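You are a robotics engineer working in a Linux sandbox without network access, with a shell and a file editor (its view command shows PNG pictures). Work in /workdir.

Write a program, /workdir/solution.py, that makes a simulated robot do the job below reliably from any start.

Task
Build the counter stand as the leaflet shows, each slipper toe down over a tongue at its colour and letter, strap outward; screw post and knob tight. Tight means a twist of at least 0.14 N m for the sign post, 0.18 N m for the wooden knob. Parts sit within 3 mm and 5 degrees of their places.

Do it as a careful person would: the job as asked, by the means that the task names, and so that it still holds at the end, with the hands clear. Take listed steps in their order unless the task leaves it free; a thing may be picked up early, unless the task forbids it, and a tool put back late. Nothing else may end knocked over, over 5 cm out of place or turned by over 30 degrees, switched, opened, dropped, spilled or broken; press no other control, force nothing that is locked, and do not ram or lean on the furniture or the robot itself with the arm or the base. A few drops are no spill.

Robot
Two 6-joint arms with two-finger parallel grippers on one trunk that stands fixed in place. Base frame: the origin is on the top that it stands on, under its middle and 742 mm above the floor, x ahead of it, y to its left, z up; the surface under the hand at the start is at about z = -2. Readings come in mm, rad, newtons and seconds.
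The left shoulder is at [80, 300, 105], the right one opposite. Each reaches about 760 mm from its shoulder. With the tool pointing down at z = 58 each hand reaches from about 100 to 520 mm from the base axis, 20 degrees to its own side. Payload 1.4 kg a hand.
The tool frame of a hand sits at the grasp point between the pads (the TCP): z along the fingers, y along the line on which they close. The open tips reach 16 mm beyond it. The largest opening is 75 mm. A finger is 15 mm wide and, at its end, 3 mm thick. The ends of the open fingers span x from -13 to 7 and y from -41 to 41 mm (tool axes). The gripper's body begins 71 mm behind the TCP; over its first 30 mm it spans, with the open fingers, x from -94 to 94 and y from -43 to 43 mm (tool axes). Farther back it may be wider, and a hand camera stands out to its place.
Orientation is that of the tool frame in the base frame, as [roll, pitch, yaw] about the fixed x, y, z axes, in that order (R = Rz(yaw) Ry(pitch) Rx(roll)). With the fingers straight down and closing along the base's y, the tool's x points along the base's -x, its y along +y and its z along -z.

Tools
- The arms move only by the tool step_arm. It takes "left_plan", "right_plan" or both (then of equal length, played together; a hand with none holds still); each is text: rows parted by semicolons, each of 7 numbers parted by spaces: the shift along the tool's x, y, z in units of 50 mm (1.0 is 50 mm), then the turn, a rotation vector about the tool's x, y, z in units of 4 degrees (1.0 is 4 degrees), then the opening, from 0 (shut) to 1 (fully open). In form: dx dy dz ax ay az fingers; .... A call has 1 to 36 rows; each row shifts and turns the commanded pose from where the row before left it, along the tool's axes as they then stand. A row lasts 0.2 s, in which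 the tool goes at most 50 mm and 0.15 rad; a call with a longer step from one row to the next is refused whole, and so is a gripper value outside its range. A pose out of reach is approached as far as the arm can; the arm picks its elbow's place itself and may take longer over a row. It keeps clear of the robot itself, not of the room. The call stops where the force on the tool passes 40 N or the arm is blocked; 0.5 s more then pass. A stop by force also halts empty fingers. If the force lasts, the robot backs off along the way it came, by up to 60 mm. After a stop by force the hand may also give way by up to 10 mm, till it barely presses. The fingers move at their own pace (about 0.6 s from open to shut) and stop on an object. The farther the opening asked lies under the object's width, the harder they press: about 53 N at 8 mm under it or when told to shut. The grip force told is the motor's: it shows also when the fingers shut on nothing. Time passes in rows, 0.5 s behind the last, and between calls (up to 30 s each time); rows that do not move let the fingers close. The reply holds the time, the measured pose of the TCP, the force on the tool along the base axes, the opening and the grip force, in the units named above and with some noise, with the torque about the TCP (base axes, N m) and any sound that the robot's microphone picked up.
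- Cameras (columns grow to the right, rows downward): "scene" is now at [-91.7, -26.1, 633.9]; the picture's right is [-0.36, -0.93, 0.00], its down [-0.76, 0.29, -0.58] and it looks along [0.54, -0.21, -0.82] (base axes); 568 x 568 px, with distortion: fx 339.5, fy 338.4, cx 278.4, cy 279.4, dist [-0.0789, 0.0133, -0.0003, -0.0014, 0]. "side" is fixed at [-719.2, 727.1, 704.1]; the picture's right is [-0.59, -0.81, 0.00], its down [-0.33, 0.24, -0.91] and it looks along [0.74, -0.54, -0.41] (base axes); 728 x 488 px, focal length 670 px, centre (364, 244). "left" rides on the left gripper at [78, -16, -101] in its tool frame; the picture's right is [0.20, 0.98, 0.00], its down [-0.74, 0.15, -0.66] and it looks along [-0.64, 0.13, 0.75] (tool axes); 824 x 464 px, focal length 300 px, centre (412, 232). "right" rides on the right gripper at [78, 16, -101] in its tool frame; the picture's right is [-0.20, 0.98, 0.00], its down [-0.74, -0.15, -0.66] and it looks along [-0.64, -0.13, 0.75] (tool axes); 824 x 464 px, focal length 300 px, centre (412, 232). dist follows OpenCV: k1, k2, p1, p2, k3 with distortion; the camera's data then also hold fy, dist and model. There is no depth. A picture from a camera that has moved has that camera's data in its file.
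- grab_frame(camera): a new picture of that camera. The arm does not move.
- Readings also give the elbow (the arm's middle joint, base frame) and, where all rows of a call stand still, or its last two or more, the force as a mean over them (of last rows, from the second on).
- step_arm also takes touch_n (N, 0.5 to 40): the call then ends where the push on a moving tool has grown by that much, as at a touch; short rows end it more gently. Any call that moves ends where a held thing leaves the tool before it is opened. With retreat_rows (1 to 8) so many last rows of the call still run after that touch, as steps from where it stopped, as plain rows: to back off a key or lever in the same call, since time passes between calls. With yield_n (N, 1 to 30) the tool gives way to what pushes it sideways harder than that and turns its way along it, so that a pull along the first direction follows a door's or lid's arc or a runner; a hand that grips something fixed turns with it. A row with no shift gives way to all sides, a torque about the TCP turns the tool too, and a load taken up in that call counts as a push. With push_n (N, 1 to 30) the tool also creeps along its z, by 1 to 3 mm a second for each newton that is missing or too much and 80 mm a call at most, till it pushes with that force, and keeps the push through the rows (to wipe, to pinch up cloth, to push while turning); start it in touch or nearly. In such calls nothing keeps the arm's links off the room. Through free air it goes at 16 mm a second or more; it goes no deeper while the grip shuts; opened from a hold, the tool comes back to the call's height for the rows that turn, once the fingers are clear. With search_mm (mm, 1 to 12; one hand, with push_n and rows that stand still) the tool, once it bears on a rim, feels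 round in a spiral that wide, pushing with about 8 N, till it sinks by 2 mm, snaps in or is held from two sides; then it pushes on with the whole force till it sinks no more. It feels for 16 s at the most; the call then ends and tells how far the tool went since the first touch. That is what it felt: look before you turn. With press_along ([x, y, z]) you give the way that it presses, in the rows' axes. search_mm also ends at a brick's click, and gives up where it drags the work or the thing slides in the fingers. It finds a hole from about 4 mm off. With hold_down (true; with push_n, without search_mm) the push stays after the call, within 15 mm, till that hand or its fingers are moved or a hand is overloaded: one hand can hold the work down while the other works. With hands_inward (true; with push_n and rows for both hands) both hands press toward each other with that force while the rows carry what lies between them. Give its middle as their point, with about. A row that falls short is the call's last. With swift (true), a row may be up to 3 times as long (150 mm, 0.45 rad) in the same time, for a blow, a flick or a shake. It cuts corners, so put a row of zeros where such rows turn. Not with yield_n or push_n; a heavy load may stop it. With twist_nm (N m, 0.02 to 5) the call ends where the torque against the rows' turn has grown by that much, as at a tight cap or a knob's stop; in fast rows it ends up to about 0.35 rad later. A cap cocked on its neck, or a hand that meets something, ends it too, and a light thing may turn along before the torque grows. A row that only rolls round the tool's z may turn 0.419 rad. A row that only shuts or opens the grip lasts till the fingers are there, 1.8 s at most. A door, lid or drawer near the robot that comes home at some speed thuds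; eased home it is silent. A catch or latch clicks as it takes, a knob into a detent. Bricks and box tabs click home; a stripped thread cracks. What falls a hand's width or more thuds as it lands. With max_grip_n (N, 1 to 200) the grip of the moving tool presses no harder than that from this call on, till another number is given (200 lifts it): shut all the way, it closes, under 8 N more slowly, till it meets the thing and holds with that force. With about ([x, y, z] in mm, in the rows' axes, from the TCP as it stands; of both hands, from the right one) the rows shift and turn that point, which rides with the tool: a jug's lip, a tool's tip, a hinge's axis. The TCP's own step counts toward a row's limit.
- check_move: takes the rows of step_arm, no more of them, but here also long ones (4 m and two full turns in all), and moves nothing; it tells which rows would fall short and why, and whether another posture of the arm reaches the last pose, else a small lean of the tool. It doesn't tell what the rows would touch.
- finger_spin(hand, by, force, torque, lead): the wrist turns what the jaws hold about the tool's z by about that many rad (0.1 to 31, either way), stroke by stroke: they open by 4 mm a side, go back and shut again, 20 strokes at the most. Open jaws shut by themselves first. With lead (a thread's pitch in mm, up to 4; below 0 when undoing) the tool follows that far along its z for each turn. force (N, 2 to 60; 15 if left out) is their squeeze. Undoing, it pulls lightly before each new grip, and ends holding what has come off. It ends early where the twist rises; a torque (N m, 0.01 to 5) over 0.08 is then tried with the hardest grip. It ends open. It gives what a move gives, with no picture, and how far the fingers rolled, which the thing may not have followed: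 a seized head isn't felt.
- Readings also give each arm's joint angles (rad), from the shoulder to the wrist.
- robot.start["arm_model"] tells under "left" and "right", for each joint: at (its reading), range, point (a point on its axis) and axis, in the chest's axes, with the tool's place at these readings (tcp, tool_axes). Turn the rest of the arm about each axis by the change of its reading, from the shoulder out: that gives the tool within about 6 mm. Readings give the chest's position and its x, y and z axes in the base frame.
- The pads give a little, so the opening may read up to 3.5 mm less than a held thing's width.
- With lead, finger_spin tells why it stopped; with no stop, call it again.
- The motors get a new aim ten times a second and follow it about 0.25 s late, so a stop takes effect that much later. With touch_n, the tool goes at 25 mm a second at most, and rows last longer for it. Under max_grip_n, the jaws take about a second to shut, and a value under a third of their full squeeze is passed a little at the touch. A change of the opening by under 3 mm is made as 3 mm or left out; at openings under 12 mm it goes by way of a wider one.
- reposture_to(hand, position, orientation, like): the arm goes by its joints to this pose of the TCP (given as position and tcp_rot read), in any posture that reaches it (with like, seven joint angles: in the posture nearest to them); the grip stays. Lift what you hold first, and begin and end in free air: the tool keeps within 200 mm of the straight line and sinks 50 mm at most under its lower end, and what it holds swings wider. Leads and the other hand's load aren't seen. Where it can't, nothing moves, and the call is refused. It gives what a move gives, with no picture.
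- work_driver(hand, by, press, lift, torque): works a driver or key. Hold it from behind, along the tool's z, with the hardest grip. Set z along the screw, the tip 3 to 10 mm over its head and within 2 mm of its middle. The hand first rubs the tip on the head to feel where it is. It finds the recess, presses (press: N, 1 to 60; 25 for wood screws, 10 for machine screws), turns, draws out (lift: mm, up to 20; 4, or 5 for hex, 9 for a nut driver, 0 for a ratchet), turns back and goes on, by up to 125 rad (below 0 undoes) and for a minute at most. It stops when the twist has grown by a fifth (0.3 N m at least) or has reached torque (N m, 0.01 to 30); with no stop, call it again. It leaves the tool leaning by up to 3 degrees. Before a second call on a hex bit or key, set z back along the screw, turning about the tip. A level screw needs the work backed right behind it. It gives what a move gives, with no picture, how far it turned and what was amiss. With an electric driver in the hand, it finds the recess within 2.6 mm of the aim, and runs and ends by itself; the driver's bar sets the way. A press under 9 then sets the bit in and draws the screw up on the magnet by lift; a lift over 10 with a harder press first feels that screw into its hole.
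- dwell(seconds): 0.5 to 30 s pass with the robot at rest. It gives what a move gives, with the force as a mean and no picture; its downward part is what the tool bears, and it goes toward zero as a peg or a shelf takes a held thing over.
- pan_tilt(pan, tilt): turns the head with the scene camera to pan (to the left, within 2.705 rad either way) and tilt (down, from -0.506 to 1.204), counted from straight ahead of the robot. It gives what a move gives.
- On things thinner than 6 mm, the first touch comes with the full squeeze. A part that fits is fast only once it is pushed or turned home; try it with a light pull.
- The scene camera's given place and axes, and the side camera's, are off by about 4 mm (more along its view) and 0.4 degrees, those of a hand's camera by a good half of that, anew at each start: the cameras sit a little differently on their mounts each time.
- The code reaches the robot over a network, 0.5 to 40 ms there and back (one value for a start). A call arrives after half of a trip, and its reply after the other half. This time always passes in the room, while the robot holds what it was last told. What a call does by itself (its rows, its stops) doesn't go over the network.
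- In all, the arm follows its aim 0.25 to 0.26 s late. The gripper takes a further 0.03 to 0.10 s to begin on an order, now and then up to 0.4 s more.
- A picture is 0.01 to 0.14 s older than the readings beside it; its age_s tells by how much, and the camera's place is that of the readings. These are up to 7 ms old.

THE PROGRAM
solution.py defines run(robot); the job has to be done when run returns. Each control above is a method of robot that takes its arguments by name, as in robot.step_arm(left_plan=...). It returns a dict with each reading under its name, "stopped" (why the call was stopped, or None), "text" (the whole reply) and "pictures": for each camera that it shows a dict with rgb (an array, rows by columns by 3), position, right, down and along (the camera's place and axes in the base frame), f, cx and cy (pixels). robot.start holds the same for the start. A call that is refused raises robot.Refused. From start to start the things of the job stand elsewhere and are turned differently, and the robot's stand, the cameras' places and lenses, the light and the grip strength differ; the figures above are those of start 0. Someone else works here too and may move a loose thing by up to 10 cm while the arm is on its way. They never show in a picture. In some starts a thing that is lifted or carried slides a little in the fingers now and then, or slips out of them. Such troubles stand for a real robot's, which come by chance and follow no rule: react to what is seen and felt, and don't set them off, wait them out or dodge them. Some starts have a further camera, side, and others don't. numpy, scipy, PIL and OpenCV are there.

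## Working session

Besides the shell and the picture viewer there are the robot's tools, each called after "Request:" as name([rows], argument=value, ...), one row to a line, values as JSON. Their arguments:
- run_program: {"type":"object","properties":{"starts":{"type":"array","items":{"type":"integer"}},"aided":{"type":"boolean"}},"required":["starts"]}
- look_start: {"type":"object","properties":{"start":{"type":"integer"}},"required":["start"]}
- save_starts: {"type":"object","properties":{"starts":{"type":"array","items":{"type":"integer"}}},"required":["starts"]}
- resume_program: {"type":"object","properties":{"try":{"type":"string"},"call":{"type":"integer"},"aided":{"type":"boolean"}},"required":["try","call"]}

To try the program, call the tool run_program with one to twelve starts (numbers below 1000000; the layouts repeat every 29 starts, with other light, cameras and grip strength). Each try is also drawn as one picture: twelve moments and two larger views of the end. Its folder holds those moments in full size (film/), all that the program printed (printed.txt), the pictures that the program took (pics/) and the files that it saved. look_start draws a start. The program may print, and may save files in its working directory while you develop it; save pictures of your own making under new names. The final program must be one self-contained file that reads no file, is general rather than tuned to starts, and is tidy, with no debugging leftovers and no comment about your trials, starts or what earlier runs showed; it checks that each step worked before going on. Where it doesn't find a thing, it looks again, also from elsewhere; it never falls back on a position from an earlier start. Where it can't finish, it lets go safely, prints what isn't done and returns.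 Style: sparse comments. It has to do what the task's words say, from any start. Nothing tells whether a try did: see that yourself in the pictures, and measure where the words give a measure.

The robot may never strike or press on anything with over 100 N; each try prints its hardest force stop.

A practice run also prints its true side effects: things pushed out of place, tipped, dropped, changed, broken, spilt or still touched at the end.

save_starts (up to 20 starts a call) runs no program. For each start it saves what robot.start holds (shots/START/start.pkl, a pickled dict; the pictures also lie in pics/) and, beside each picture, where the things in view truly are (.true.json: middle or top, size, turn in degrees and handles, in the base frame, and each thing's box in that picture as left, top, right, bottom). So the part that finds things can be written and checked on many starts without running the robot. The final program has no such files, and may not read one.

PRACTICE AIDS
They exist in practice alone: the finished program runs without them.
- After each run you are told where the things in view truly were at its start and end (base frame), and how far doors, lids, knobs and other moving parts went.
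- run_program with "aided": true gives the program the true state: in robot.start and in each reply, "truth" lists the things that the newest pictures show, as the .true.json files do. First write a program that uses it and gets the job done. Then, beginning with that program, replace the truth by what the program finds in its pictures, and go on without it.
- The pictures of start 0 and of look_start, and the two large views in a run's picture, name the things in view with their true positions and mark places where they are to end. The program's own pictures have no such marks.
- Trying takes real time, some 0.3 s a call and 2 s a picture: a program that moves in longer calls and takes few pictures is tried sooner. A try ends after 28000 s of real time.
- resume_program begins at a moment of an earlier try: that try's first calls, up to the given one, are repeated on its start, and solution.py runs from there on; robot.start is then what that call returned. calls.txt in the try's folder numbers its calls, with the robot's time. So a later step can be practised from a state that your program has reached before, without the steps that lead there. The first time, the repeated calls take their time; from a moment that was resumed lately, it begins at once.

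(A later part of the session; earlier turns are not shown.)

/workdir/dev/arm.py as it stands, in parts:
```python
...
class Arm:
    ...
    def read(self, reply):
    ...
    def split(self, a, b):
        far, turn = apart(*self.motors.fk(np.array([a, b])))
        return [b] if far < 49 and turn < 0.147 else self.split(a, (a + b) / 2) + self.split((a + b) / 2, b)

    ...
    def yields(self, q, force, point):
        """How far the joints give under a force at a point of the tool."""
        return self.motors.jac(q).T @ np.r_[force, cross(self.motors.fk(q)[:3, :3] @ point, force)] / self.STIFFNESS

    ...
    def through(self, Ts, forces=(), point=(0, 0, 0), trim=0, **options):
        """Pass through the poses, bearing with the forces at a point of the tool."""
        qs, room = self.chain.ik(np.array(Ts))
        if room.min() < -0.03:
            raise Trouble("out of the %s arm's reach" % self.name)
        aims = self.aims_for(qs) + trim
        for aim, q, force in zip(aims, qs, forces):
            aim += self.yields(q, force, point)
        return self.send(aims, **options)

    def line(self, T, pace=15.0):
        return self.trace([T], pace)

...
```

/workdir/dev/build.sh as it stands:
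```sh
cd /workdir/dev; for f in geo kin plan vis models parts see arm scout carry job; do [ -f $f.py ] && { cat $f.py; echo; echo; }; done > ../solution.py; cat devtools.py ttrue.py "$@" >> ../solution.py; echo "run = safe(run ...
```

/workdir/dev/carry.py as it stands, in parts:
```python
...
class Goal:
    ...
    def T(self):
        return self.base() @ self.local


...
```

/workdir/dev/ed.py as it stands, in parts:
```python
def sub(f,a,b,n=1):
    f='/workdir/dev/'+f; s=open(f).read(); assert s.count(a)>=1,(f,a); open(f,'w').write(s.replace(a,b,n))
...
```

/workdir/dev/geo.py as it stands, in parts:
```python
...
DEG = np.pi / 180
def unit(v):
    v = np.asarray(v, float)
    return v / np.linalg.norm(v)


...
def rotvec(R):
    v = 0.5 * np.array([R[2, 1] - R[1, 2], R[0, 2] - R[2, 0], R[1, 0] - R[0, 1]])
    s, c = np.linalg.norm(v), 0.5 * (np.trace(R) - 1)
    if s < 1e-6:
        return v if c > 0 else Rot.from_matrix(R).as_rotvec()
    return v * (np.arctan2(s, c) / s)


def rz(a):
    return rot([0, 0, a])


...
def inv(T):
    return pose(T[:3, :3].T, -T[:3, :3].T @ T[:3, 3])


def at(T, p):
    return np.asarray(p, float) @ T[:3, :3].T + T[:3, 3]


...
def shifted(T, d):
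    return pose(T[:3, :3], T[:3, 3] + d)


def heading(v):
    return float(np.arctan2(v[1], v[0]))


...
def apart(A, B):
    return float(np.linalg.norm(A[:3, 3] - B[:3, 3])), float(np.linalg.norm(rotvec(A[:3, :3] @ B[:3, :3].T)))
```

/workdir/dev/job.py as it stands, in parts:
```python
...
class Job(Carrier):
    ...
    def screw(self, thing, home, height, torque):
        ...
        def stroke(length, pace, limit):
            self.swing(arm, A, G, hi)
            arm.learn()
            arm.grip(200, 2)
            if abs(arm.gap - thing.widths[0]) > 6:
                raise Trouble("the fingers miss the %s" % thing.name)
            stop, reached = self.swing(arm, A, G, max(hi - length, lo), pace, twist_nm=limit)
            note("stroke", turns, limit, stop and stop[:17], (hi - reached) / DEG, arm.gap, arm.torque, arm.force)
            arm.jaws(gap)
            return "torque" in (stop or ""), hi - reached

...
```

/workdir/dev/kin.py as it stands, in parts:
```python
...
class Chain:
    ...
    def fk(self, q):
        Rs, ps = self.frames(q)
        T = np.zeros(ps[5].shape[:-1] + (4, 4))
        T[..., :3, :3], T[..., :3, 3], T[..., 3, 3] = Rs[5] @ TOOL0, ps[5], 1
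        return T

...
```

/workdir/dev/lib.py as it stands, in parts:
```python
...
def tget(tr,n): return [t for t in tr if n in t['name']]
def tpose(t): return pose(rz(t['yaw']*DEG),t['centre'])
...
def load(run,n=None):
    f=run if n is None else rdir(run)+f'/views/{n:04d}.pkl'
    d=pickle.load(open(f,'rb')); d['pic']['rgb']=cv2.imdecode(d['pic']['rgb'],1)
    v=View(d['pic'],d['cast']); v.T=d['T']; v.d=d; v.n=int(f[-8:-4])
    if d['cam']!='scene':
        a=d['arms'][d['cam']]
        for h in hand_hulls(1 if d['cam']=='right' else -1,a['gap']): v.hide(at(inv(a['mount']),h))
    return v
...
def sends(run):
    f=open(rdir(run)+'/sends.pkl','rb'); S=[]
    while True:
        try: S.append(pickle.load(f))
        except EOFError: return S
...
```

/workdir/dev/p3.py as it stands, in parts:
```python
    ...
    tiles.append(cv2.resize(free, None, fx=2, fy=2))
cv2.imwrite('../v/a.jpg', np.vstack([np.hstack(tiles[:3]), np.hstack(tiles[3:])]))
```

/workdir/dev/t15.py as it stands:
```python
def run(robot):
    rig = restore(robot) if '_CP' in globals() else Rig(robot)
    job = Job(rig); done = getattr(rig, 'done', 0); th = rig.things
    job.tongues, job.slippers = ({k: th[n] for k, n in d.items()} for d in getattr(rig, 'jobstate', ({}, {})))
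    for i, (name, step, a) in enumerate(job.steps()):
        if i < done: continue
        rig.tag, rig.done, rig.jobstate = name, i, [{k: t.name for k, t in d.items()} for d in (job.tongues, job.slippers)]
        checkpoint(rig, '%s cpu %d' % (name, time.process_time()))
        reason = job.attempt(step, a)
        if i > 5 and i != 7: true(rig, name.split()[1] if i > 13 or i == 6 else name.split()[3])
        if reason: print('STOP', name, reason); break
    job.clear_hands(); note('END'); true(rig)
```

```bash
cd /workdir/dev && cat > q.py <<'EOF'
from lib import *
import re
np.set_printoptions(precision=2, suppress=True, linewidth=220)
for run, lo, hi in (('039_start85', 0, 14), ('039_start80', 0, 4), ('039_start71', 14, 19), ('039_start62', 30, 50)):
  print(run)
  S = [s for s in sends(run) if 'twist_nm' in s['o']]
  for s in S[lo:hi]:
    ch = Chain(s['arm']); T = ch.fk(np.vstack([s['a0'], s['aims']]))
    ax = [rotvec(b[:3, :3] @ a[:3, :3].T) for a, b in zip(T, T[1:])]
    print(s['n'], s['o']['twist_nm'].__round__(2), s['a0'][3:], 'ax0', unit(ax[0]), '%.3f' % np.linalg.norm(ax[0]), 'ax1', unit(ax[1]), 'M', s['M'], (s['stop'] or '')[8:17], re.sub(r'.*torque grew', '', s['stop'] or '')[:30])
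EOF
python3 q.py
```

```text
039_start85
668 0.17 [ 1.34  0.73 -1.23] ax0 [-0.57  0.23 -0.79] 0.028 ax1 [-0.05 -0.02 -1.  ] M [-0.07 -0.23  0.03]  
672 0.17 [ 1.34  0.73 -1.23] ax0 [-0.56  0.23 -0.8 ] 0.028 ax1 [-0.05 -0.02 -1.  ] M [ 0.11  0.06 -0.04] in row 3   by the amount asked; the comm
676 0.28 [ 1.34  0.73 -1.23] ax0 [-0.9   0.4  -0.19] 0.016 ax1 [-0.15 -0.05 -0.99] M [ 0.23 -0.02  0.  ] in row 6   by the amount asked; the comm
680 0.28 [ 1.34  0.73 -1.23] ax0 [-0.32  0.73 -0.6 ] 0.024 ax1 [-0.58 -0.81  0.09] M [ 0.1  -0.13 -0.03] in row 10  by the amount asked; the comm
684 0.19 [ 1.34  0.73 -1.23] ax0 [-0.92  0.33 -0.21] 0.016 ax1 [-0.05 -0.02 -1.  ] M [ 0.2   0.02 -0.05] in row 8   by the amount asked; the comm
696 0.17 [ 1.33  0.73 -1.23] ax0 [-0.61  0.23 -0.76] 0.026 ax1 [-0.05 -0.02 -1.  ] M [ 0.05  0.05 -0.02] in row 5   by the amount asked; the comm
700 0.28 [ 1.33  0.73 -1.23] ax0 [-0.33  0.78 -0.53] 0.022 ax1 [-0.58 -0.81 -0.13] M [0.19 0.04 0.01] in row 17  by the amount asked; the comm
704 0.28 [ 1.33  0.73 -1.23] ax0 [-0.41  0.91 -0.  ] 0.019 ax1 [-0.44 -0.62 -0.65] M [ 0.13  0.12 -0.05] in row 13  by the amount asked; the comm
708 0.19 [ 1.33  0.73 -1.23] ax0 [-0.94  0.33  0.1 ] 0.016 ax1 [-0.06 -0.02 -1.  ] M [ 0.28 -0.02 -0.03] in row 4   by the amount asked; the comm
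720 0.17 [ 1.33  0.73 -1.23] ax0 [-0.6   0.21 -0.77] 0.025 ax1 [-0.06 -0.02 -1.  ] M [0.08 0.09 0.11]  
724 0.17 [ 1.33  0.73 -1.22] ax0 [-0.57  0.22 -0.79] 0.028 ax1 [-0.06 -0.02 -1.  ] M [-0.05 -0.01  0.05] in row 3   by the amount asked; the comm
728 0.28 [ 1.33  0.72 -1.22] ax0 [-0.39  0.92  0.02] 0.017 ax1 [-0.44 -0.63 -0.64] M [-0.01  0.07 -0.05] in row 10  by the amount asked; the comm
732 0.28 [ 1.33  0.72 -1.22] ax0 [-0.96  0.27 -0.08] 0.016 ax1 [-0.06 -0.02 -1.  ] M [ 0.2   0.08 -0.01] in row 16  by the amount asked; the comm
736 0.19 [ 1.33  0.72 -1.22] ax0 [-0.97  0.23 -0.1 ] 0.017 ax1 [-0.06 -0.02 -1.  ] M [ 0.21 -0.15 -0.06] in row 3   by the amount asked; the comm
039_start80
737 0.17 [ 1.2   0.72 -1.07] ax0 [-0.49  0.18 -0.85] 0.032 ax1 [-0.01 -0.01 -1.  ] M [ 0.17 -0.37 -0.04] in row 6   by the amount asked; the comm
741 0.28 [ 1.2   0.72 -1.08] ax0 [-0.76  0.24 -0.6 ] 0.021 ax1 [-0.08 -0.06 -1.  ] M [ 0.03 -0.94  0.05]  
745 0.28 [ 1.2   0.72 -1.07] ax0 [-0.79  0.24 -0.57] 0.021 ax1 [-0.08 -0.06 -1.  ] M [0.24 0.03 0.05]  
749 0.19 [ 1.2   0.72 -1.07] ax0 [-0.72  0.23 -0.65] 0.023 ax1 [-0.08 -0.07 -0.99] M [ 0.06 -0.06  0.1 ]  
039_start71
872 0.21 [ 1.07  1.28 -1.05] ax0 [-0.54  0.07 -0.84] 0.033 ax1 [ 0.01 -0.02 -1.  ] M [ 0.   -0.21  0.08]  
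876 0.21 [ 1.07  1.28 -1.05] ax0 [-0.58  0.1  -0.8 ] 0.031 ax1 [ 0.01 -0.02 -1.  ] M [ 0.19 -0.11  0.09]  
880 0.21 [ 1.07  1.28 -1.05] ax0 [-0.52  0.09 -0.85] 0.034 ax1 [ 0.01 -0.02 -1.  ] M [-0.09 -0.21 -0.04] in row 15  by the amount asked; the comm
884 0.32 [ 1.07  1.28 -1.05] ax0 [-0.48 -0.8  -0.36] 0.012 ax1 [-0.57  0.59 -0.58] M [0.12 0.14 0.11]  
888 0.32 [ 1.07  1.28 -1.05] ax0 [-0.88  0.19 -0.44] 0.021 ax1 [ 0.05 -0.19 -0.98] M [0.02 0.15 0.14]  
039_start62
856 0.21 [ 1.01  1.21 -0.76] ax0 [-0.56 -0.04 -0.83] 0.043 ax1 [ 0.02 -0.06 -1.  ] M [0.08 0.07 0.11]  
860 0.21 [ 1.01  1.21 -0.76] ax0 [-0.63 -0.03 -0.77] 0.039 ax1 [ 0.02 -0.06 -1.  ] M [-0.06 -0.04 -0.12] in row 10  by the amount asked; the comm
865 0.32 [ 1.03  1.21 -0.77] ax0 [-0.94  0.05 -0.33] 0.017 ax1 [ 0.02 -0.06 -1.  ] M [-0.04  0.01  0.42]  
870 0.32 [ 0.97  1.2  -0.74] ax0 [0.43 0.87 0.24] 0.014 ax1 [-0.73 -0.42 -0.53] M [ 0.   -0.02  0.45]  
874 0.23 [ 1.01  1.21 -0.76] ax0 [-0.32  0.93  0.18] 0.012 ax1 [-0.73 -0.42 -0.54] M [-0.01  0.13  0.57]  
878 0.21 [ 1.01  1.21 -0.76] ax0 [-0.73 -0.03 -0.69] 0.034 ax1 [ 0.02 -0.06 -1.  ] M [-0.04 -0.02 -0.1 ] in row 3   by the amount asked; the comm
882 0.32 [ 1.01  1.2  -0.76] ax0 [-0.88 -0.47 -0.1 ] 0.025 ax1 [ 0.02 -0.06 -1.  ] M [-0.19  0.    0.53]  
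887 0.32 [ 0.97  1.21 -0.74] ax0 [ 0.21  0.98 -0.05] 0.016 ax1 [-0.73 -0.42 -0.53] M [0.06 0.1  0.44]  
891 0.23 [ 1.01  1.21 -0.76] ax0 [-0.89  0.43 -0.16] 0.013 ax1 [-0.72 -0.29 -0.63] M [-0.01  0.11  0.4 ]  
896 0.21 [ 0.95  1.2  -0.73] ax0 [-0.59  0.04 -0.81] 0.028 ax1 [ 0.02 -0.06 -1.  ] M [-0.02  0.01 -0.19] in row 3   by the amount asked; the comm
901 0.32 [ 1.03  1.22 -0.76] ax0 [ 0.18  0.82 -0.55] 0.019 ax1 [-0.77 -0.43 -0.47] M [-0.06 -0.03  0.01] in row 8   by the amount asked; the comm
905 0.32 [ 1.01  1.21 -0.76] ax0 [-0.93 -0.04 -0.36] 0.028 ax1 [ 0.03 -0.08 -1.  ] M [ 0.08 -0.04  0.09] in row 7   by the amount asked; the comm
909 0.23 [ 1.    1.21 -0.76] ax0 [-0.98 -0.   -0.22] 0.025 ax1 [ 0.03 -0.07 -1.  ] M [0.05 0.13 0.42]  
913 0.21 [ 1.    1.21 -0.76] ax0 [-0.66 -0.03 -0.75] 0.037 ax1 [ 0.02 -0.06 -1.  ] M [-0.1   0.01 -0.18] in row 3   by the amount asked; the comm
917 0.32 [ 1.    1.2  -0.76] ax0 [-0.8  -0.29 -0.53] 0.027 ax1 [ 0.04 -0.1  -0.99] M [0.17 0.02 0.18] in row 7   by the amount asked; the comm
921 0.32 [ 1.    1.21 -0.76] ax0 [-0.97 -0.01 -0.23] 0.025 ax1 [ 0.02 -0.06 -1.  ] M [-0.07  0.1   0.56]  
925 0.23 [ 1.    1.21 -0.76] ax0 [-1.   -0.04 -0.01] 0.041 ax1 [ 0.76  0.05 -0.65] M [0.1  0.12 0.79]  
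929 0.21 [ 1.    1.21 -0.76] ax0 [-0.72 -0.03 -0.69] 0.034 ax1 [ 0.02 -0.06 -1.  ] M [-0.06 -0.3  -0.28] in row 3   by the amount asked; the comm
934 0.32 [ 1.03  1.2  -0.76] ax0 [-0.73 -0.41 -0.54] 0.021 ax1 [ 0.03 -0.07 -1.  ] M [0.12 0.04 0.24] in row 3   by the amount asked; the comm
938 0.32 [ 1.    1.2  -0.76] ax0 [-0.8  -0.45 -0.39] 0.026 ax1 [ 0.03 -0.08 -1.  ] M [0.01 0.07 0.4 ]  
```

```bash
cd /workdir/dev && cat > e.py <<'EOF'
from ed import *
sub('arm.py', '''            aim += self.yields(q, force, point)
''', '''            aim += self.yields(q, force, point)
        if "twist_nm" in options:
            # The twist is felt about the first row's axis, so that row carries no lead for friction.
            aims[0] = self.aim + (qs[1] - qs[0]) * 0.012 / apart(Ts[0], Ts[1])[1]
''')
EOF
python3 e.py; python3 fin.py '039*'; cat fin.py fin2.py; for s in 58 62 65 71 77 80 85; do echo $s; grep "REST\|RETAKE" ../runs/039_start$s/log.txt | cut -c8-130; done; python3 mkcp.py 039_start85 625; sh build.sh cp.py t15.py
```

```text
039_start58
   0 [94.2 1.9 78.0] 0.00 98  |  [83.7 -0.7 39.0] 0.00 3  | bare [81.7 -0.4 39.0] 0
   1 [94.3 -3.9 78.0] -2.00 98  |  [84.3 -0.5 39.0] 0.00 3  | bare [82.1 -0.3 39.0] 0
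   2 [94.0 -11.3 77.0] 1.00 97  |  [84.4 -2.5 40.0] 0.00 4  | bare [79.0 0.4 39.0] 3
   3 [94.7 12.9 77.0] -2.00 97  |  [85.3 3.2 40.0] 0.00 5  | bare [81.0 1.7 39.0] 1
   4 [95.3 1.8 78.0] 0.00 98  |  [85.2 -0.1 39.0] 0.00 3  | bare [81.3 1.6 39.0] 0
   5 [94.2 -1.3 78.0] -1.00 98  |  [84.2 -1.1 39.0] 0.00 3  | bare [81.8 0.8 39.0] 0
039_start62
   0 [95.0 2.3 78.0] 0.00 98  |  [85.1 -0.0 39.0] 0.00 3  | bare [82.1 -0.1 39.0] 0
   1 [94.9 -0.9 78.0] -1.00 98  |  [84.9 -0.0 39.0] 0.00 3  | bare [82.1 0.6 39.0] 0
   2 [94.6 -9.5 77.0] 1.00 98  |  [84.9 -2.1 39.0] 0.00 3  | bare [81.9 0.6 39.0] 0
   3 [94.0 2.3 78.0] -1.00 98  |  [85.1 -0.0 39.0] 0.00 3  | bare [82.1 -0.1 39.0] 0
   4 [94.4 3.6 78.0] 1.00 98  |  [84.4 0.8 39.0] 0.00 3  | bare [80.8 0.9 39.0] 1
   5 [93.8 12.4 76.0] -4.00 96  |  [84.6 3.7 40.0] 0.00 5  | bare [82.4 1.5 39.0] 0
039_start65
   0 [95.1 -4.6 79.0] 0.00 97  |  [84.6 -0.3 40.0] 0.00 3  | bare [81.6 0.1 40.0] 0
   1 [95.2 -11.8 78.0] -1.00 97  |  [84.6 -2.1 40.0] 0.00 4  | bare [82.5 0.2 40.0] 0
   2 [95.2 -1.6 79.0] 0.00 97  |  [84.8 1.2 40.0] 0.00 3  | bare [79.8 1.2 40.0] 3
   3 [94.4 13.6 77.0] 0.00 96  |  [85.1 3.7 41.0] 0.00 5  | bare [81.6 0.1 40.0] 0
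   4 [95.0 6.6 78.0] 2.00 98  |  [85.2 1.4 40.0] 0.00 3  | bare [81.5 -0.2 40.0] 0
   5 [95.2 -11.6 78.0] -1.00 97  |  [84.6 -2.4 40.0] 0.00 4  | bare [83.6 -0.4 40.0] 2
039_start71
   0 [94.1 -3.6 78.0] 1.00 98  |  [84.7 -0.7 39.0] 0.00 3  | bare [82.6 0.1 39.0] 0
   1 [94.0 3.2 78.0] -1.00 98  |  [84.2 -0.4 39.0] 0.00 3  | bare [82.0 -0.8 39.0] 0
   2 [93.5 -12.5 76.0] 6.00 95  |  [84.4 -3.3 40.0] 0.00 5  | bare [81.5 0.2 39.0] 0
   3 [94.8 -0.5 78.0] -1.00 98  |  [84.6 0.3 39.0] 0.00 3  | bare [81.6 -0.1 39.0] 0
   4 [94.4 -9.0 77.0] 0.00 98  |  [84.8 -1.2 39.0] 0.00 3  | bare [82.2 0.6 39.0] 0
   5 [95.2 -3.5 78.0] -1.00 98  |  [85.2 -1.4 39.0] 0.00 3  | bare [81.5 0.2 39.0] 0
039_start72
   0 [95.7 3.5 79.0] 0.00 96  |  [85.2 0.5 39.0] 0.00 3  | bare [81.3 -0.6 39.0] 0
   1 [91.2 -0.5 80.0] 0.00 92  |  [84.9 0.1 39.0] 0.00 3  | bare [82.0 0.0 39.0] 0
   2 None  |  [82.5 0.1 39.0] 0.00 0  | bare [82.5 0.1 39.0] 0
   3 None  |  [83.2 -0.1 39.0] 0.00 2  | bare [83.2 -0.1 39.0] 2
   4 [94.8 0.2 79.0] 0.00 96  |  [84.1 0.8 39.0] 0.00 3  | bare [84.1 0.8 39.0] 3
   5 [95.8 -0.2 79.0] 0.00 96  |  [84.4 -0.4 39.0] 0.00 3  | bare [82.5 0.1 39.0] 0
039_start77
   0 [93.4 -11.5 76.0] 8.00 95  |  [85.0 -2.9 41.0] 0.00 5  | bare [81.3 -0.1 40.0] 0
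   1 [93.1 12.1 76.0] -7.00 95  |  [85.0 3.6 41.0] 0.00 5  | bare [81.9 -0.4 40.0] 0
   2 [94.1 5.3 78.0] 2.00 98  |  [84.0 1.2 40.0] 0.00 3  | bare [81.3 -0.7 40.0] 0
   3 [94.5 -10.6 77.0] -1.00 98  |  [85.1 -0.9 40.0] 0.00 4  | bare [82.3 -0.2 40.0] 0
   4 [93.8 -12.1 77.0] 4.00 96  |  [84.9 -3.1 41.0] 0.00 5  | bare [81.0 -0.9 40.0] 1
   5 [94.3 7.5 78.0] -4.00 97  |  [84.9 0.7 40.0] 0.00 3  | bare [84.1 -0.3 40.0] 2
039_start80
   0 [93.8 -8.1 77.0] 2.00 98  |  [84.7 -0.8 39.0] 0.00 3  | bare [80.9 0.7 39.0] 1
   1 [94.7 -10.3 77.0] 0.00 98  |  [84.7 -1.4 39.0] 0.00 4  | bare [82.1 -0.3 39.0] 0
   2 [94.2 -12.7 76.0] 5.00 96  |  [85.2 -3.1 40.0] 0.00 5  | bare [81.8 0.8 39.0] 0
   3 [94.4 11.0 76.0] -5.00 95  |  [85.3 3.2 40.0] 0.00 5  | bare [82.0 1.6 39.0] 0
   4 [93.6 -7.5 77.0] 5.00 97  |  [84.3 -0.5 39.0] 0.00 3  | bare [81.7 0.7 39.0] 0
   5 [93.9 13.0 76.0] -1.00 97  |  [84.5 2.5 40.0] 0.00 5  | bare [82.6 0.2 39.0] 0
039_start85
   0 [95.2 -0.6 78.0] 0.00 97  |  [84.2 0.1 39.0] 0.00 3  | bare [82.2 0.3 39.0] 0
   1 [94.8 -0.5 78.0] 0.00 98  |  [84.5 0.1 39.0] 0.00 3  | bare [82.3 0.1 39.0] 0
   2 [94.0 -1.9 78.0] 1.00 98  |  [84.3 -0.2 39.0] 0.00 3  | bare [82.1 0.1 39.0] 0
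   3 [94.9 -4.6 78.0] -1.00 97  |  [85.2 0.1 39.0] 0.00 3  | bare [83.2 0.2 39.0] 1
   4 [94.8 -0.5 78.0] 0.00 98  |  [85.0 -0.8 39.0] 0.00 3  | bare [80.1 0.1 39.0] 2
   5 [95.4 -1.6 78.0] 1.00 98  |  [85.1 -0.7 39.0] 0.00 3  | bare [82.1 0.1 39.0] 0
import sys,re,glob,numpy as np
for r in sys.argv[1:]:
  for d in sorted(glob.glob('/workdir/runs/'+r)):
    L=open(d+'/log.txt').read(); print(d[14:])
    first={}
    for m in re.finditer(r'TRUE wooden tongue (\d) (\[.*\]) yaw (\S+) tilt (\d+)',L.split(' END')[0]): first.setdefault(m[1],m[2]+' '+m[4])
    L=L.split(' END')[-1]
    for k in '012345':
        a=re.search(r'slipper %s (\[.*\]) yaw (\S+) tilt (\d+)'%k,L); b=re.search(r'tongue %s (\[.*\]) yaw (\S+) tilt (\d+)'%k,L)
        print('  ',k,a and ' '.join(a.groups()),' | ',b and ' '.join(b.groups()),' | bare',first.get(k))
import sys,re,glob,numpy as np,pickle
from lib import *
for r in sys.argv[1:]:
  for d in sorted(glob.glob('/workdir/runs/'+r)):
    L=open(d+'/log.txt').read(); print(d[14:])
    times={int(m[2]):float(m[1]) for m in re.finditer(r'([\d.]+)   pic (\d+)',L)}
    mounted=[float(m[1]) for m in re.finditer(r'([\d.]+) lowered',L)]
    low=[m[1] for m in re.finditer(r'lowered (\[.*?\])',L)]
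    S={}; B=None
    for f in sorted(glob.glob(d+'/views/*.pkl')):
        n=int(f[-8:-4])
        if not mounted or times[n]<mounted[0]-100: continue
        tr=pickle.load(open(f,'rb'))['truth']
        if tget(tr,'base'): B=shifted(tpose(tget(tr,'base')[0]),[0,0,8])
        for t in tget(tr,'slipper') if B is not None else []:
            p=at(inv(B),t['centre'])
            if np.hypot(*p[:2])<110 and 70<p[2]<82:
                k=round(heading(p)/DEG/60)%6; p=rz(-k*60*DEG)@p
                S.setdefault(k,[]).append((times[n],p[0],p[1]*(1 if k%2 else -1),t['tilt']))
    for (k,s),l in zip(S.items(),low):
        s=np.array(s); t=s[:,0]-s[0,0]
        print('  ',k,l.ljust(20),' '.join('%4d:%3.0f,%3.0f,%d'%(t[i],*s[i,1:]) for i in sorted({np.abs(t-x).argmin() for x in (0,5,20,60,200,500,9999)})))
58
REST 5 mid -1.6 9.9 toe -0.5 3.4 up -1.1 lean -1.0 4.5 yaw 1.2  true -0.3 10.9 t95 | 0.5 3.4 t3
REST 4 mid -0.4 9.1 toe 1.5 0.7 up -0.8 lean -1.2 5.9 yaw -0.6  true -1.8 10.0 t96 | -1.8 2.5 t3
REST 1 mid -2.3 9.5 toe 1.2 0.0 up -0.4 lean -2.4 6.7 yaw -0.4  true -2.6 9.6 t97 | -0.5 2.3 t3
REST 0 mid 1.1 9.7 toe 2.8 2.5 up -0.4 lean -1.3 5.0 yaw 0.7  true 1.3 10.4 t95 | -0.2 2.9 t3
REST 2 mid -11.7 9.6 toe 2.4 0.4 up -0.9 lean -10.0 6.5 yaw -0.1  true -12.3 9.4 t96 | -2.5 2.5 t4
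RETAKE right 54.00 -10.91
REST 2 mid 1.1 9.7 toe 0.3 1.7 up -0.1 lean 0.3 5.6 yaw 1.3  true -0.3 10.1 t96 | -0.3 2.0 t3
REST 3 mid -0.3 9.8 toe -0.4 1.7 up -0.5 lean 0.2 5.8 yaw -0.4  true 1.8 9.9 t96 | 1.2 3.0 t3
62
REST 4 mid -2.3 9.8 toe 0.1 2.4 up -0.9 lean -1.6 5.3 yaw -0.4  true -2.7 9.7 t96 | -0.8 2.4 t3
REST 5 mid -1.7 8.2 toe -1.8 2.2 up -0.1 lean 0.2 4.2 yaw -0.2  true -1.0 8.2 t94 | 0.6 2.1 t2
REST 1 mid -2.0 8.8 toe -1.1 1.6 up -0.7 lean -0.6 5.1 yaw -0.2  true -1.7 10.1 t95 | 0.8 2.4 t3
REST 0 mid 0.1 9.2 toe 2.4 1.6 up -0.2 lean -1.7 5.4 yaw 0.3  true -0.3 9.7 t96 | 0.0 3.1 t3
REST 2 mid -0.3 11.5 toe -0.0 2.8 up -1.6 lean 0.3 6.1 yaw -1.9  true 1.1 10.4 t96 | -0.1 3.0 t3
REST 3 mid -1.0 10.2 toe -0.2 1.8 up -0.4 lean -0.4 5.9 yaw -0.7  true 0.3 9.7 t96 | -0.0 3.1 t3
65
REST 5 mid -1.0 10.5 toe 0.4 2.4 up -0.7 lean -0.8 5.7 yaw -1.0  true 1.2 9.5 t96 | 0.4 2.2 t3
REST 4 mid 10.1 8.6 toe 0.3 1.4 up -1.1 lean 7.1 5.1 yaw -0.7  true 9.0 8.7 t95 | 1.2 2.2 t3
RETAKE left 54.00 11.51
REST 4 mid -1.1 9.8 toe 0.3 0.8 up -0.7 lean -1.1 6.4 yaw 0.5  true -1.2 9.8 t97 | -1.0 2.3 t3
REST 1 mid -3.3 9.8 toe 1.7 1.3 up -0.2 lean -3.3 6.0 yaw -0.8  true -2.8 10.4 t96 | 0.1 2.7 t3
REST 0 mid 0.4 7.5 toe 1.2 2.3 up -0.8 lean -0.3 3.7 yaw -1.6  true 0.4 8.3 t94 | -0.7 2.7 t3
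REST 2 mid -0.1 8.3 toe 1.8 2.8 up -0.9 lean -1.5 3.9 yaw 0.9  true 1.0 9.1 t94 | -0.6 3.6 t3
REST 3 mid -1.5 9.7 toe -2.9 1.1 up -0.6 lean 1.0 6.1 yaw -0.2  true -1.7 10.2 t96 | -0.3 2.6 t3
71
REST 4 mid 1.0 9.6 toe 1.1 1.6 up -0.6 lean -0.1 5.6 yaw 0.1  true 0.6 10.3 t96 | -1.0 2.4 t3
REST 5 mid -0.7 9.7 toe 1.2 1.1 up -0.9 lean -1.3 6.0 yaw -0.4  true -0.7 11.1 t96 | -0.5 3.6 t3
REST 1 mid -1.0 9.7 toe -0.8 2.5 up -0.9 lean -0.2 5.1 yaw -0.1  true -1.2 9.5 t96 | -1.2 2.8 t3
REST 0 mid -0.4 9.6 toe 0.2 1.8 up -1.3 lean -0.3 5.5 yaw -0.2  true 0.3 10.5 t96 | -0.3 2.6 t3
REST 2 mid -10.2 9.7 toe 1.5 2.0 up -0.6 lean -8.2 5.5 yaw -0.2  true -9.9 9.1 t95 | -1.2 2.2 t3
RETAKE left 54.00 -9.27
REST 2 mid 0.9 9.4 toe -0.8 0.9 up -0.4 lean 1.2 6.0 yaw 0.1  true 1.2 9.8 t96 | 1.0 2.3 t3
REST 3 mid -0.2 9.4 toe 0.5 1.5 up -0.4 lean -0.8 5.6 yaw 1.6  true 0.5 9.3 t95 | 0.3 2.6 t3
77
REST 5 mid -1.6 9.4 toe -0.4 0.6 up -0.5 lean -0.6 6.2 yaw -0.9  true -1.9 9.8 t97 | -0.8 2.9 t3
REST 4 mid -0.5 10.1 toe -0.6 2.5 up -0.5 lean -0.0 5.4 yaw 0.3  true 0.4 10.9 t95 | 1.0 3.4 t3
REST 1 mid -1.6 9.3 toe -0.9 0.3 up -0.7 lean -0.4 6.4 yaw -0.3  true -2.1 9.5 t97 | -1.4 2.5 t3
REST 0 mid -1.2 9.1 toe 0.7 1.4 up -1.1 lean -1.4 5.4 yaw 0.3  true -0.8 9.1 t96 | 0.3 2.3 t3
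REST 2 mid -0.1 9.3 toe -1.9 0.1 up -0.4 lean 1.5 6.5 yaw -1.2  true -0.9 9.3 t97 | 0.8 2.9 t3
REST 3 mid 0.5 9.8 toe 1.8 1.0 up -0.5 lean -1.2 6.2 yaw 1.0  true 0.7 10.1 t96 | -0.4 3.3 t3
80
REST 5 mid -3.0 10.5 toe 0.2 1.4 up 0.8 lean -2.1 6.5 yaw -0.3  true -1.1 10.3 t97 | -0.3 2.8 t3
REST 4 mid -0.8 9.3 toe 0.6 2.9 up -0.9 lean -1.1 4.5 yaw 0.2  true -1.4 9.0 t95 | -1.8 2.5 t2
REST 1 mid -2.3 9.6 toe 0.4 2.4 up -0.8 lean -1.7 5.1 yaw -0.6  true -0.4 9.8 t95 | -0.5 2.3 t3
REST 0 mid -9.3 8.1 toe 3.0 1.2 up -0.4 lean -8.6 4.9 yaw -0.2  true -10.1 8.0 t95 | -1.3 2.0 t2
RETAKE right 54.00 -8.35
REST 0 mid -0.8 9.4 toe -0.5 1.7 up -0.3 lean -0.2 5.5 yaw -0.0  true -0.6 10.7 t96 | -0.2 2.9 t3
REST 2 mid -0.2 9.8 toe 0.1 1.5 up -0.8 lean -0.2 5.8 yaw -0.1  true 0.5 9.5 t96 | -0.3 2.0 t3
REST 3 mid -1.3 7.8 toe -0.5 1.9 up -0.9 lean -0.6 4.1 yaw -0.2  true 0.1 7.6 t94 | 0.3 1.9 t2
85
REST 5 mid -2.2 9.7 toe -0.5 1.8 up -0.8 lean -1.1 5.6 yaw -0.6  true -2.2 10.9 t96 | -0.7 3.1 t3
REST 4 mid 0.2 9.7 toe 1.6 1.5 up -0.6 lean -1.0 5.8 yaw 0.3  true 0.0 10.4 t96 | -0.1 2.5 t3
REST 0 mid -1.7 9.8 toe -1.5 3.0 up -0.9 lean -0.3 4.8 yaw 0.6  true -0.4 10.0 t95 | -0.1 3.2 t3
REST 1 mid -0.2 8.5 toe 0.7 0.6 up -0.2 lean -0.8 5.6 yaw 0.6  true -0.5 9.5 t96 | 0.1 2.5 t3
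REST 2 mid 11.3 2.1 toe -3.1 2.7 up -0.6 lean 10.0 -0.4 yaw 0.5  true 10.5 1.7 t90 | 1.3 0.4 t2
RETAKE left 18.40 12.08
REST 2 mid 2.3 10.4 toe 1.5 2.8 up -2.2 lean 0.6 5.4 yaw 0.1  true 2.5 9.5 t96 | 0.2 2.3 t3
REST 3 mid -0.8 9.8 toe 1.4 2.3 up -1.3 lean -1.7 5.3 yaw 0.6  true -3.6 9.7 t96 | 0.1 2.2 t3
```

```bash
cd /workdir/dev && cat > fin2.py <<'EOF'
import sys,re,glob,numpy as np,pickle
from lib import *
ims=[]
for r in sys.argv[1:]:
  for d in sorted(glob.glob('/workdir/runs/'+r)):
    L=open(d+'/log.txt').read()
    times={int(m[2]):float(m[1]) for m in re.finditer(r'([\d.]+)   pic (\d+)',L)}
    S={}; B=None
    for f in sorted(glob.glob(d+'/views/*.pkl')):
        n=int(f[-8:-4])
        if times[n]<450: continue
        tr=pickle.load(open(f,'rb'))['truth']
        if tget(tr,'base'): B=shifted(tpose(tget(tr,'base')[0]),[0,0,8])
        for t in tget(tr,'slipper') if B is not None else []:
            p=at(inv(B),t['centre'])
            if np.hypot(*p[:2])<110 and 70<p[2]<82:
                k=round(heading(p)/DEG/60)%6; p=rz(-k*60*DEG)@p
                S.setdefault(k,[]).append((times[n],p[1]*(1 if k%2 else -1)))
    im=np.full((200,760,3),255,np.uint8); X=lambda t:int((t-500)*.42)
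    for y in (-10,0,10): cv2.line(im,(0,100-6*y),(760,100-6*y),(200,200,200))
    for m in re.finditer(r'([\d.]+) (SCREW|TAKE post|TAKE sign|TAKE knob|MOUNTED post|MOUNTED knob)',L): cv2.line(im,(X(float(m[1])),0),(X(float(m[1])),200),(0,0,0) if 'TAKE' not in m[2] else (190,190,190))
    for k,s in S.items(): cv2.polylines(im,[np.array([(X(t),int(100-6*y)) for t,y in s])],False,[(200,0,200),(255,100,200),(150,150,0),(200,200,100),(0,100,255),(0,180,255)][k],1)
    cv2.putText(im,d[14:],(5,15),0,.5,(0,0,0)); cv2.rectangle(im,(0,0),(759,199),(0,0,0)); ims.append(im)
ims+=[ims[0]*0]*(len(ims)%2)
cv2.imwrite('../v/a.jpg',np.vstack([np.hstack(ims[i:i+2]) for i in range(0,len(ims),2)]))
EOF
python3 fin2.py '039*'
```

```text
(no output)
```

View /workdir/v/a.jpg

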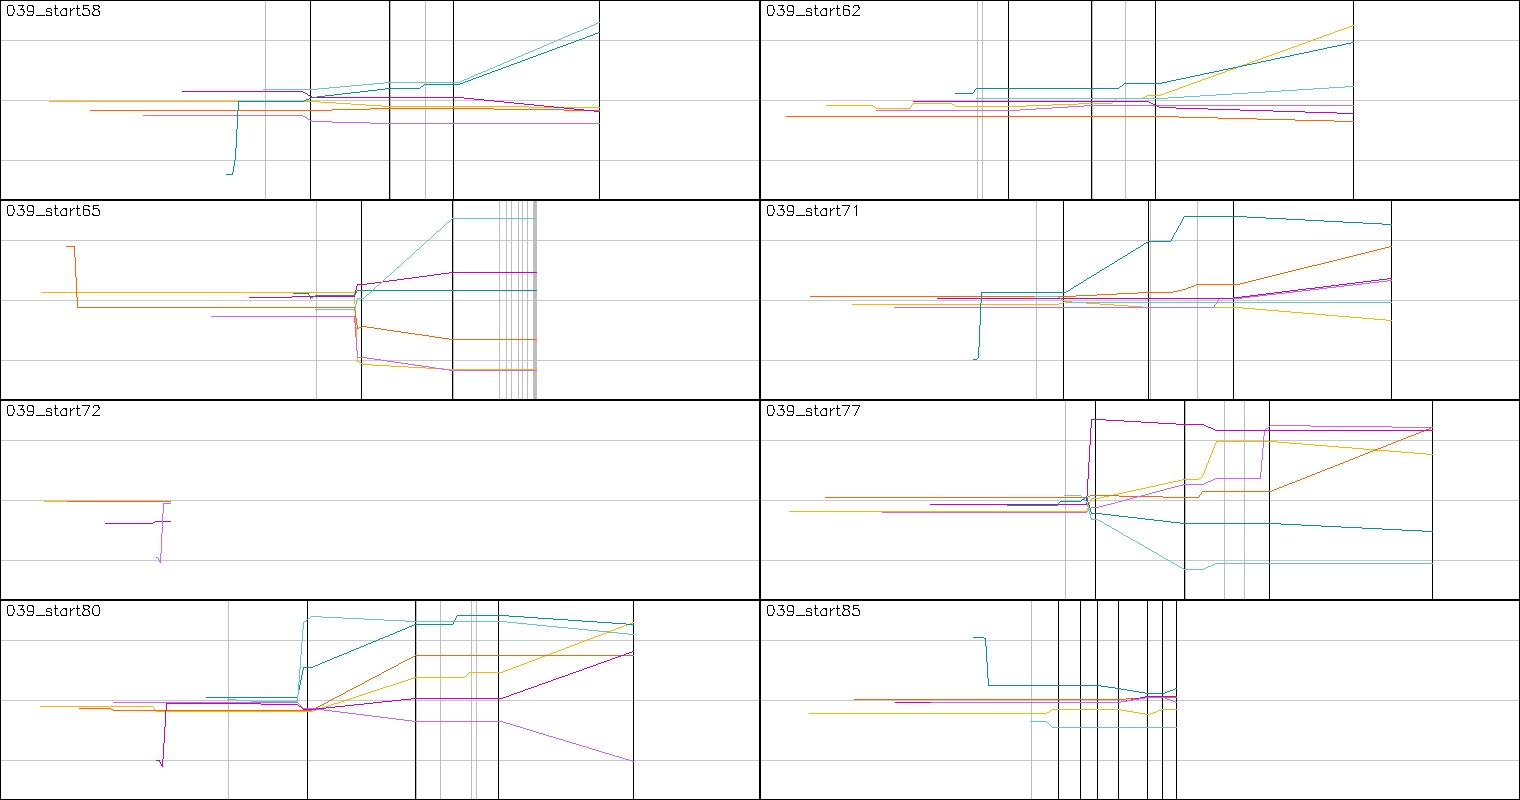

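Request:
resume_program(try="039_start85", call=625, aided=true)

```text
start 85: the program ran to its end; ended at 1895 s after 304 calls; force stops 0; side effects: none; picture: runs/041_start85/film.png
truly, at the start (base frame, mm): stand base middle [287.0, 230.0, 16.0], turned 4.0 degrees; small orange right-foot slipper middle [333.0, -131.0, 20.0], turned -1.0 degrees; small orange left-foot slipper middle [412.0, 599.0, 20.0], turned -179.0 degrees; small purple right-foot slipper middle [123.0, 579.0, 20.0], turned 63.0 degrees; small purple left-foot slipper middle [484.0, -36.0, 20.0], turned -41.0 degrees; small teal right-foot slipper middle [163.0, -101.0, 20.0], turned -76.0 degrees; small teal left-foot slipper middle [314.0, 580.0, 20.0], turned -177.0 degrees; wooden tongue middle [163.0, 431.0, 62.0], turned -87.0 degrees; wooden tongue middle [197.0, 432.0, 62.0], turned -87.0 degrees; wooden tongue middle [237.0, 435.0, 62.0], turned -87.0 degrees; wooden tongue middle [283.0, 437.0, 62.0], turned -87.0 degrees; wooden tongue middle [323.0, 439.0, 62.0], turned -87.0 degrees; wooden tongue middle [357.0, 441.0, 62.0], turned -87.0 degrees; stand sign middle [562.0, 280.0, 21.0], turned 152.0 degrees; sign post middle [479.0, 183.0, 136.0], turned -87.0 degrees; wooden knob middle [92.0, 31.0, 10.0], turned -179.0 degrees
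truly, at the end (base frame, mm): stand base middle [288.0, 230.0, 16.0], turned 4.0 degrees; small orange right-foot slipper middle [245.0, 145.0, 102.0], turned 155.0 degrees; small orange left-foot slipper middle [339.0, 150.0, 102.0], turned -147.0 degrees; small purple right-foot slipper middle [382.0, 235.0, 102.0], turned -85.0 degrees; small purple left-foot slipper middle [330.0, 315.0, 102.0], turned -27.0 degrees; small teal right-foot slipper middle [237.0, 310.0, 102.0], turned 33.0 degrees; small teal left-foot slipper middle [193.0, 228.0, 102.0], turned 93.0 degrees; wooden tongue middle [203.0, 225.0, 63.0], turned -86.0 degrees; wooden tongue middle [241.0, 301.0, 63.0], turned -146.0 degrees; wooden tongue middle [372.0, 236.0, 63.0], turned -86.0 degrees; wooden tongue middle [324.0, 306.0, 63.0], turned 154.0 degrees; wooden tongue middle [250.0, 154.0, 63.0], turned 154.0 degrees; wooden tongue middle [334.0, 159.0, 63.0], turned -146.0 degrees; stand sign middle [288.0, 231.0, 239.0], turned -176.0 degrees; sign post middle [288.0, 230.0, 150.0], turned -27.0 degrees; wooden knob middle [288.0, 230.0, 278.0], turned -26.0 degrees
```

```bash
cd /workdir/dev && cat > st.sh <<'EOF'
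python3 - "$1" <<'PY'
import sys,glob,re
for d in sorted(glob.glob('/workdir/runs/'+sys.argv[1])):
    print(d[14:],end=''); n=0
    for l in open(d+'/log.txt'):
        w=l.split()
        if len(w)>1 and w[1]=='SCREW': print('\n ',w[0],w[2],w[-4],w[-3],end=': '); n=0
        m=re.search(r'stroke (\S+) (\S+) (None|.{17}) +(\S+) \S+ \[(\S+) (\S+) (\S+)\]',l)
        if m:
            if m[3]=='None' and float(m[4])>50: n+=1
            else: print(('%dx '%n if n else '')+'%s%s:%.0f'%('S' if m[3]!='None' else 'n',m[2][2:],float(m[4]))+('(%s)'%m[7] if m[3]=='None' else ''),end=' '); n=0
        if 'crack' in l: print('CRACK',end=' ')
    print()
PY
EOF
sh st.sh '041*'; grep "TROUBLE\|MOUNTED" ../runs/041_start85/log.txt; ls ../runs | tail -3
```

```text
041_start85
  1211.5 left -144.00 -258.00: 11x S17:100 S28:14 S28:1 S19:1 
  1565.6 left -150.00 -246.00: 21x S21:78 S32:4 S32:1 S23:0 
1407.8 MOUNTED post [1.7 -0.0 -0.2 -0.0 -0.0 -0.0]
1491.2 MOUNTED sign [-0.95 0.70 0.21 -0.18 -0.06 -0.35]
1888.0 MOUNTED knob [-1.1 -0.7 0.5 -0.0 0.0 -0.0]
1888.0 MOUNTED sign [-2.7 -0.9 -0.7 0.3 0.1 -0.3]
040_start0
040_start1
041_start85
```

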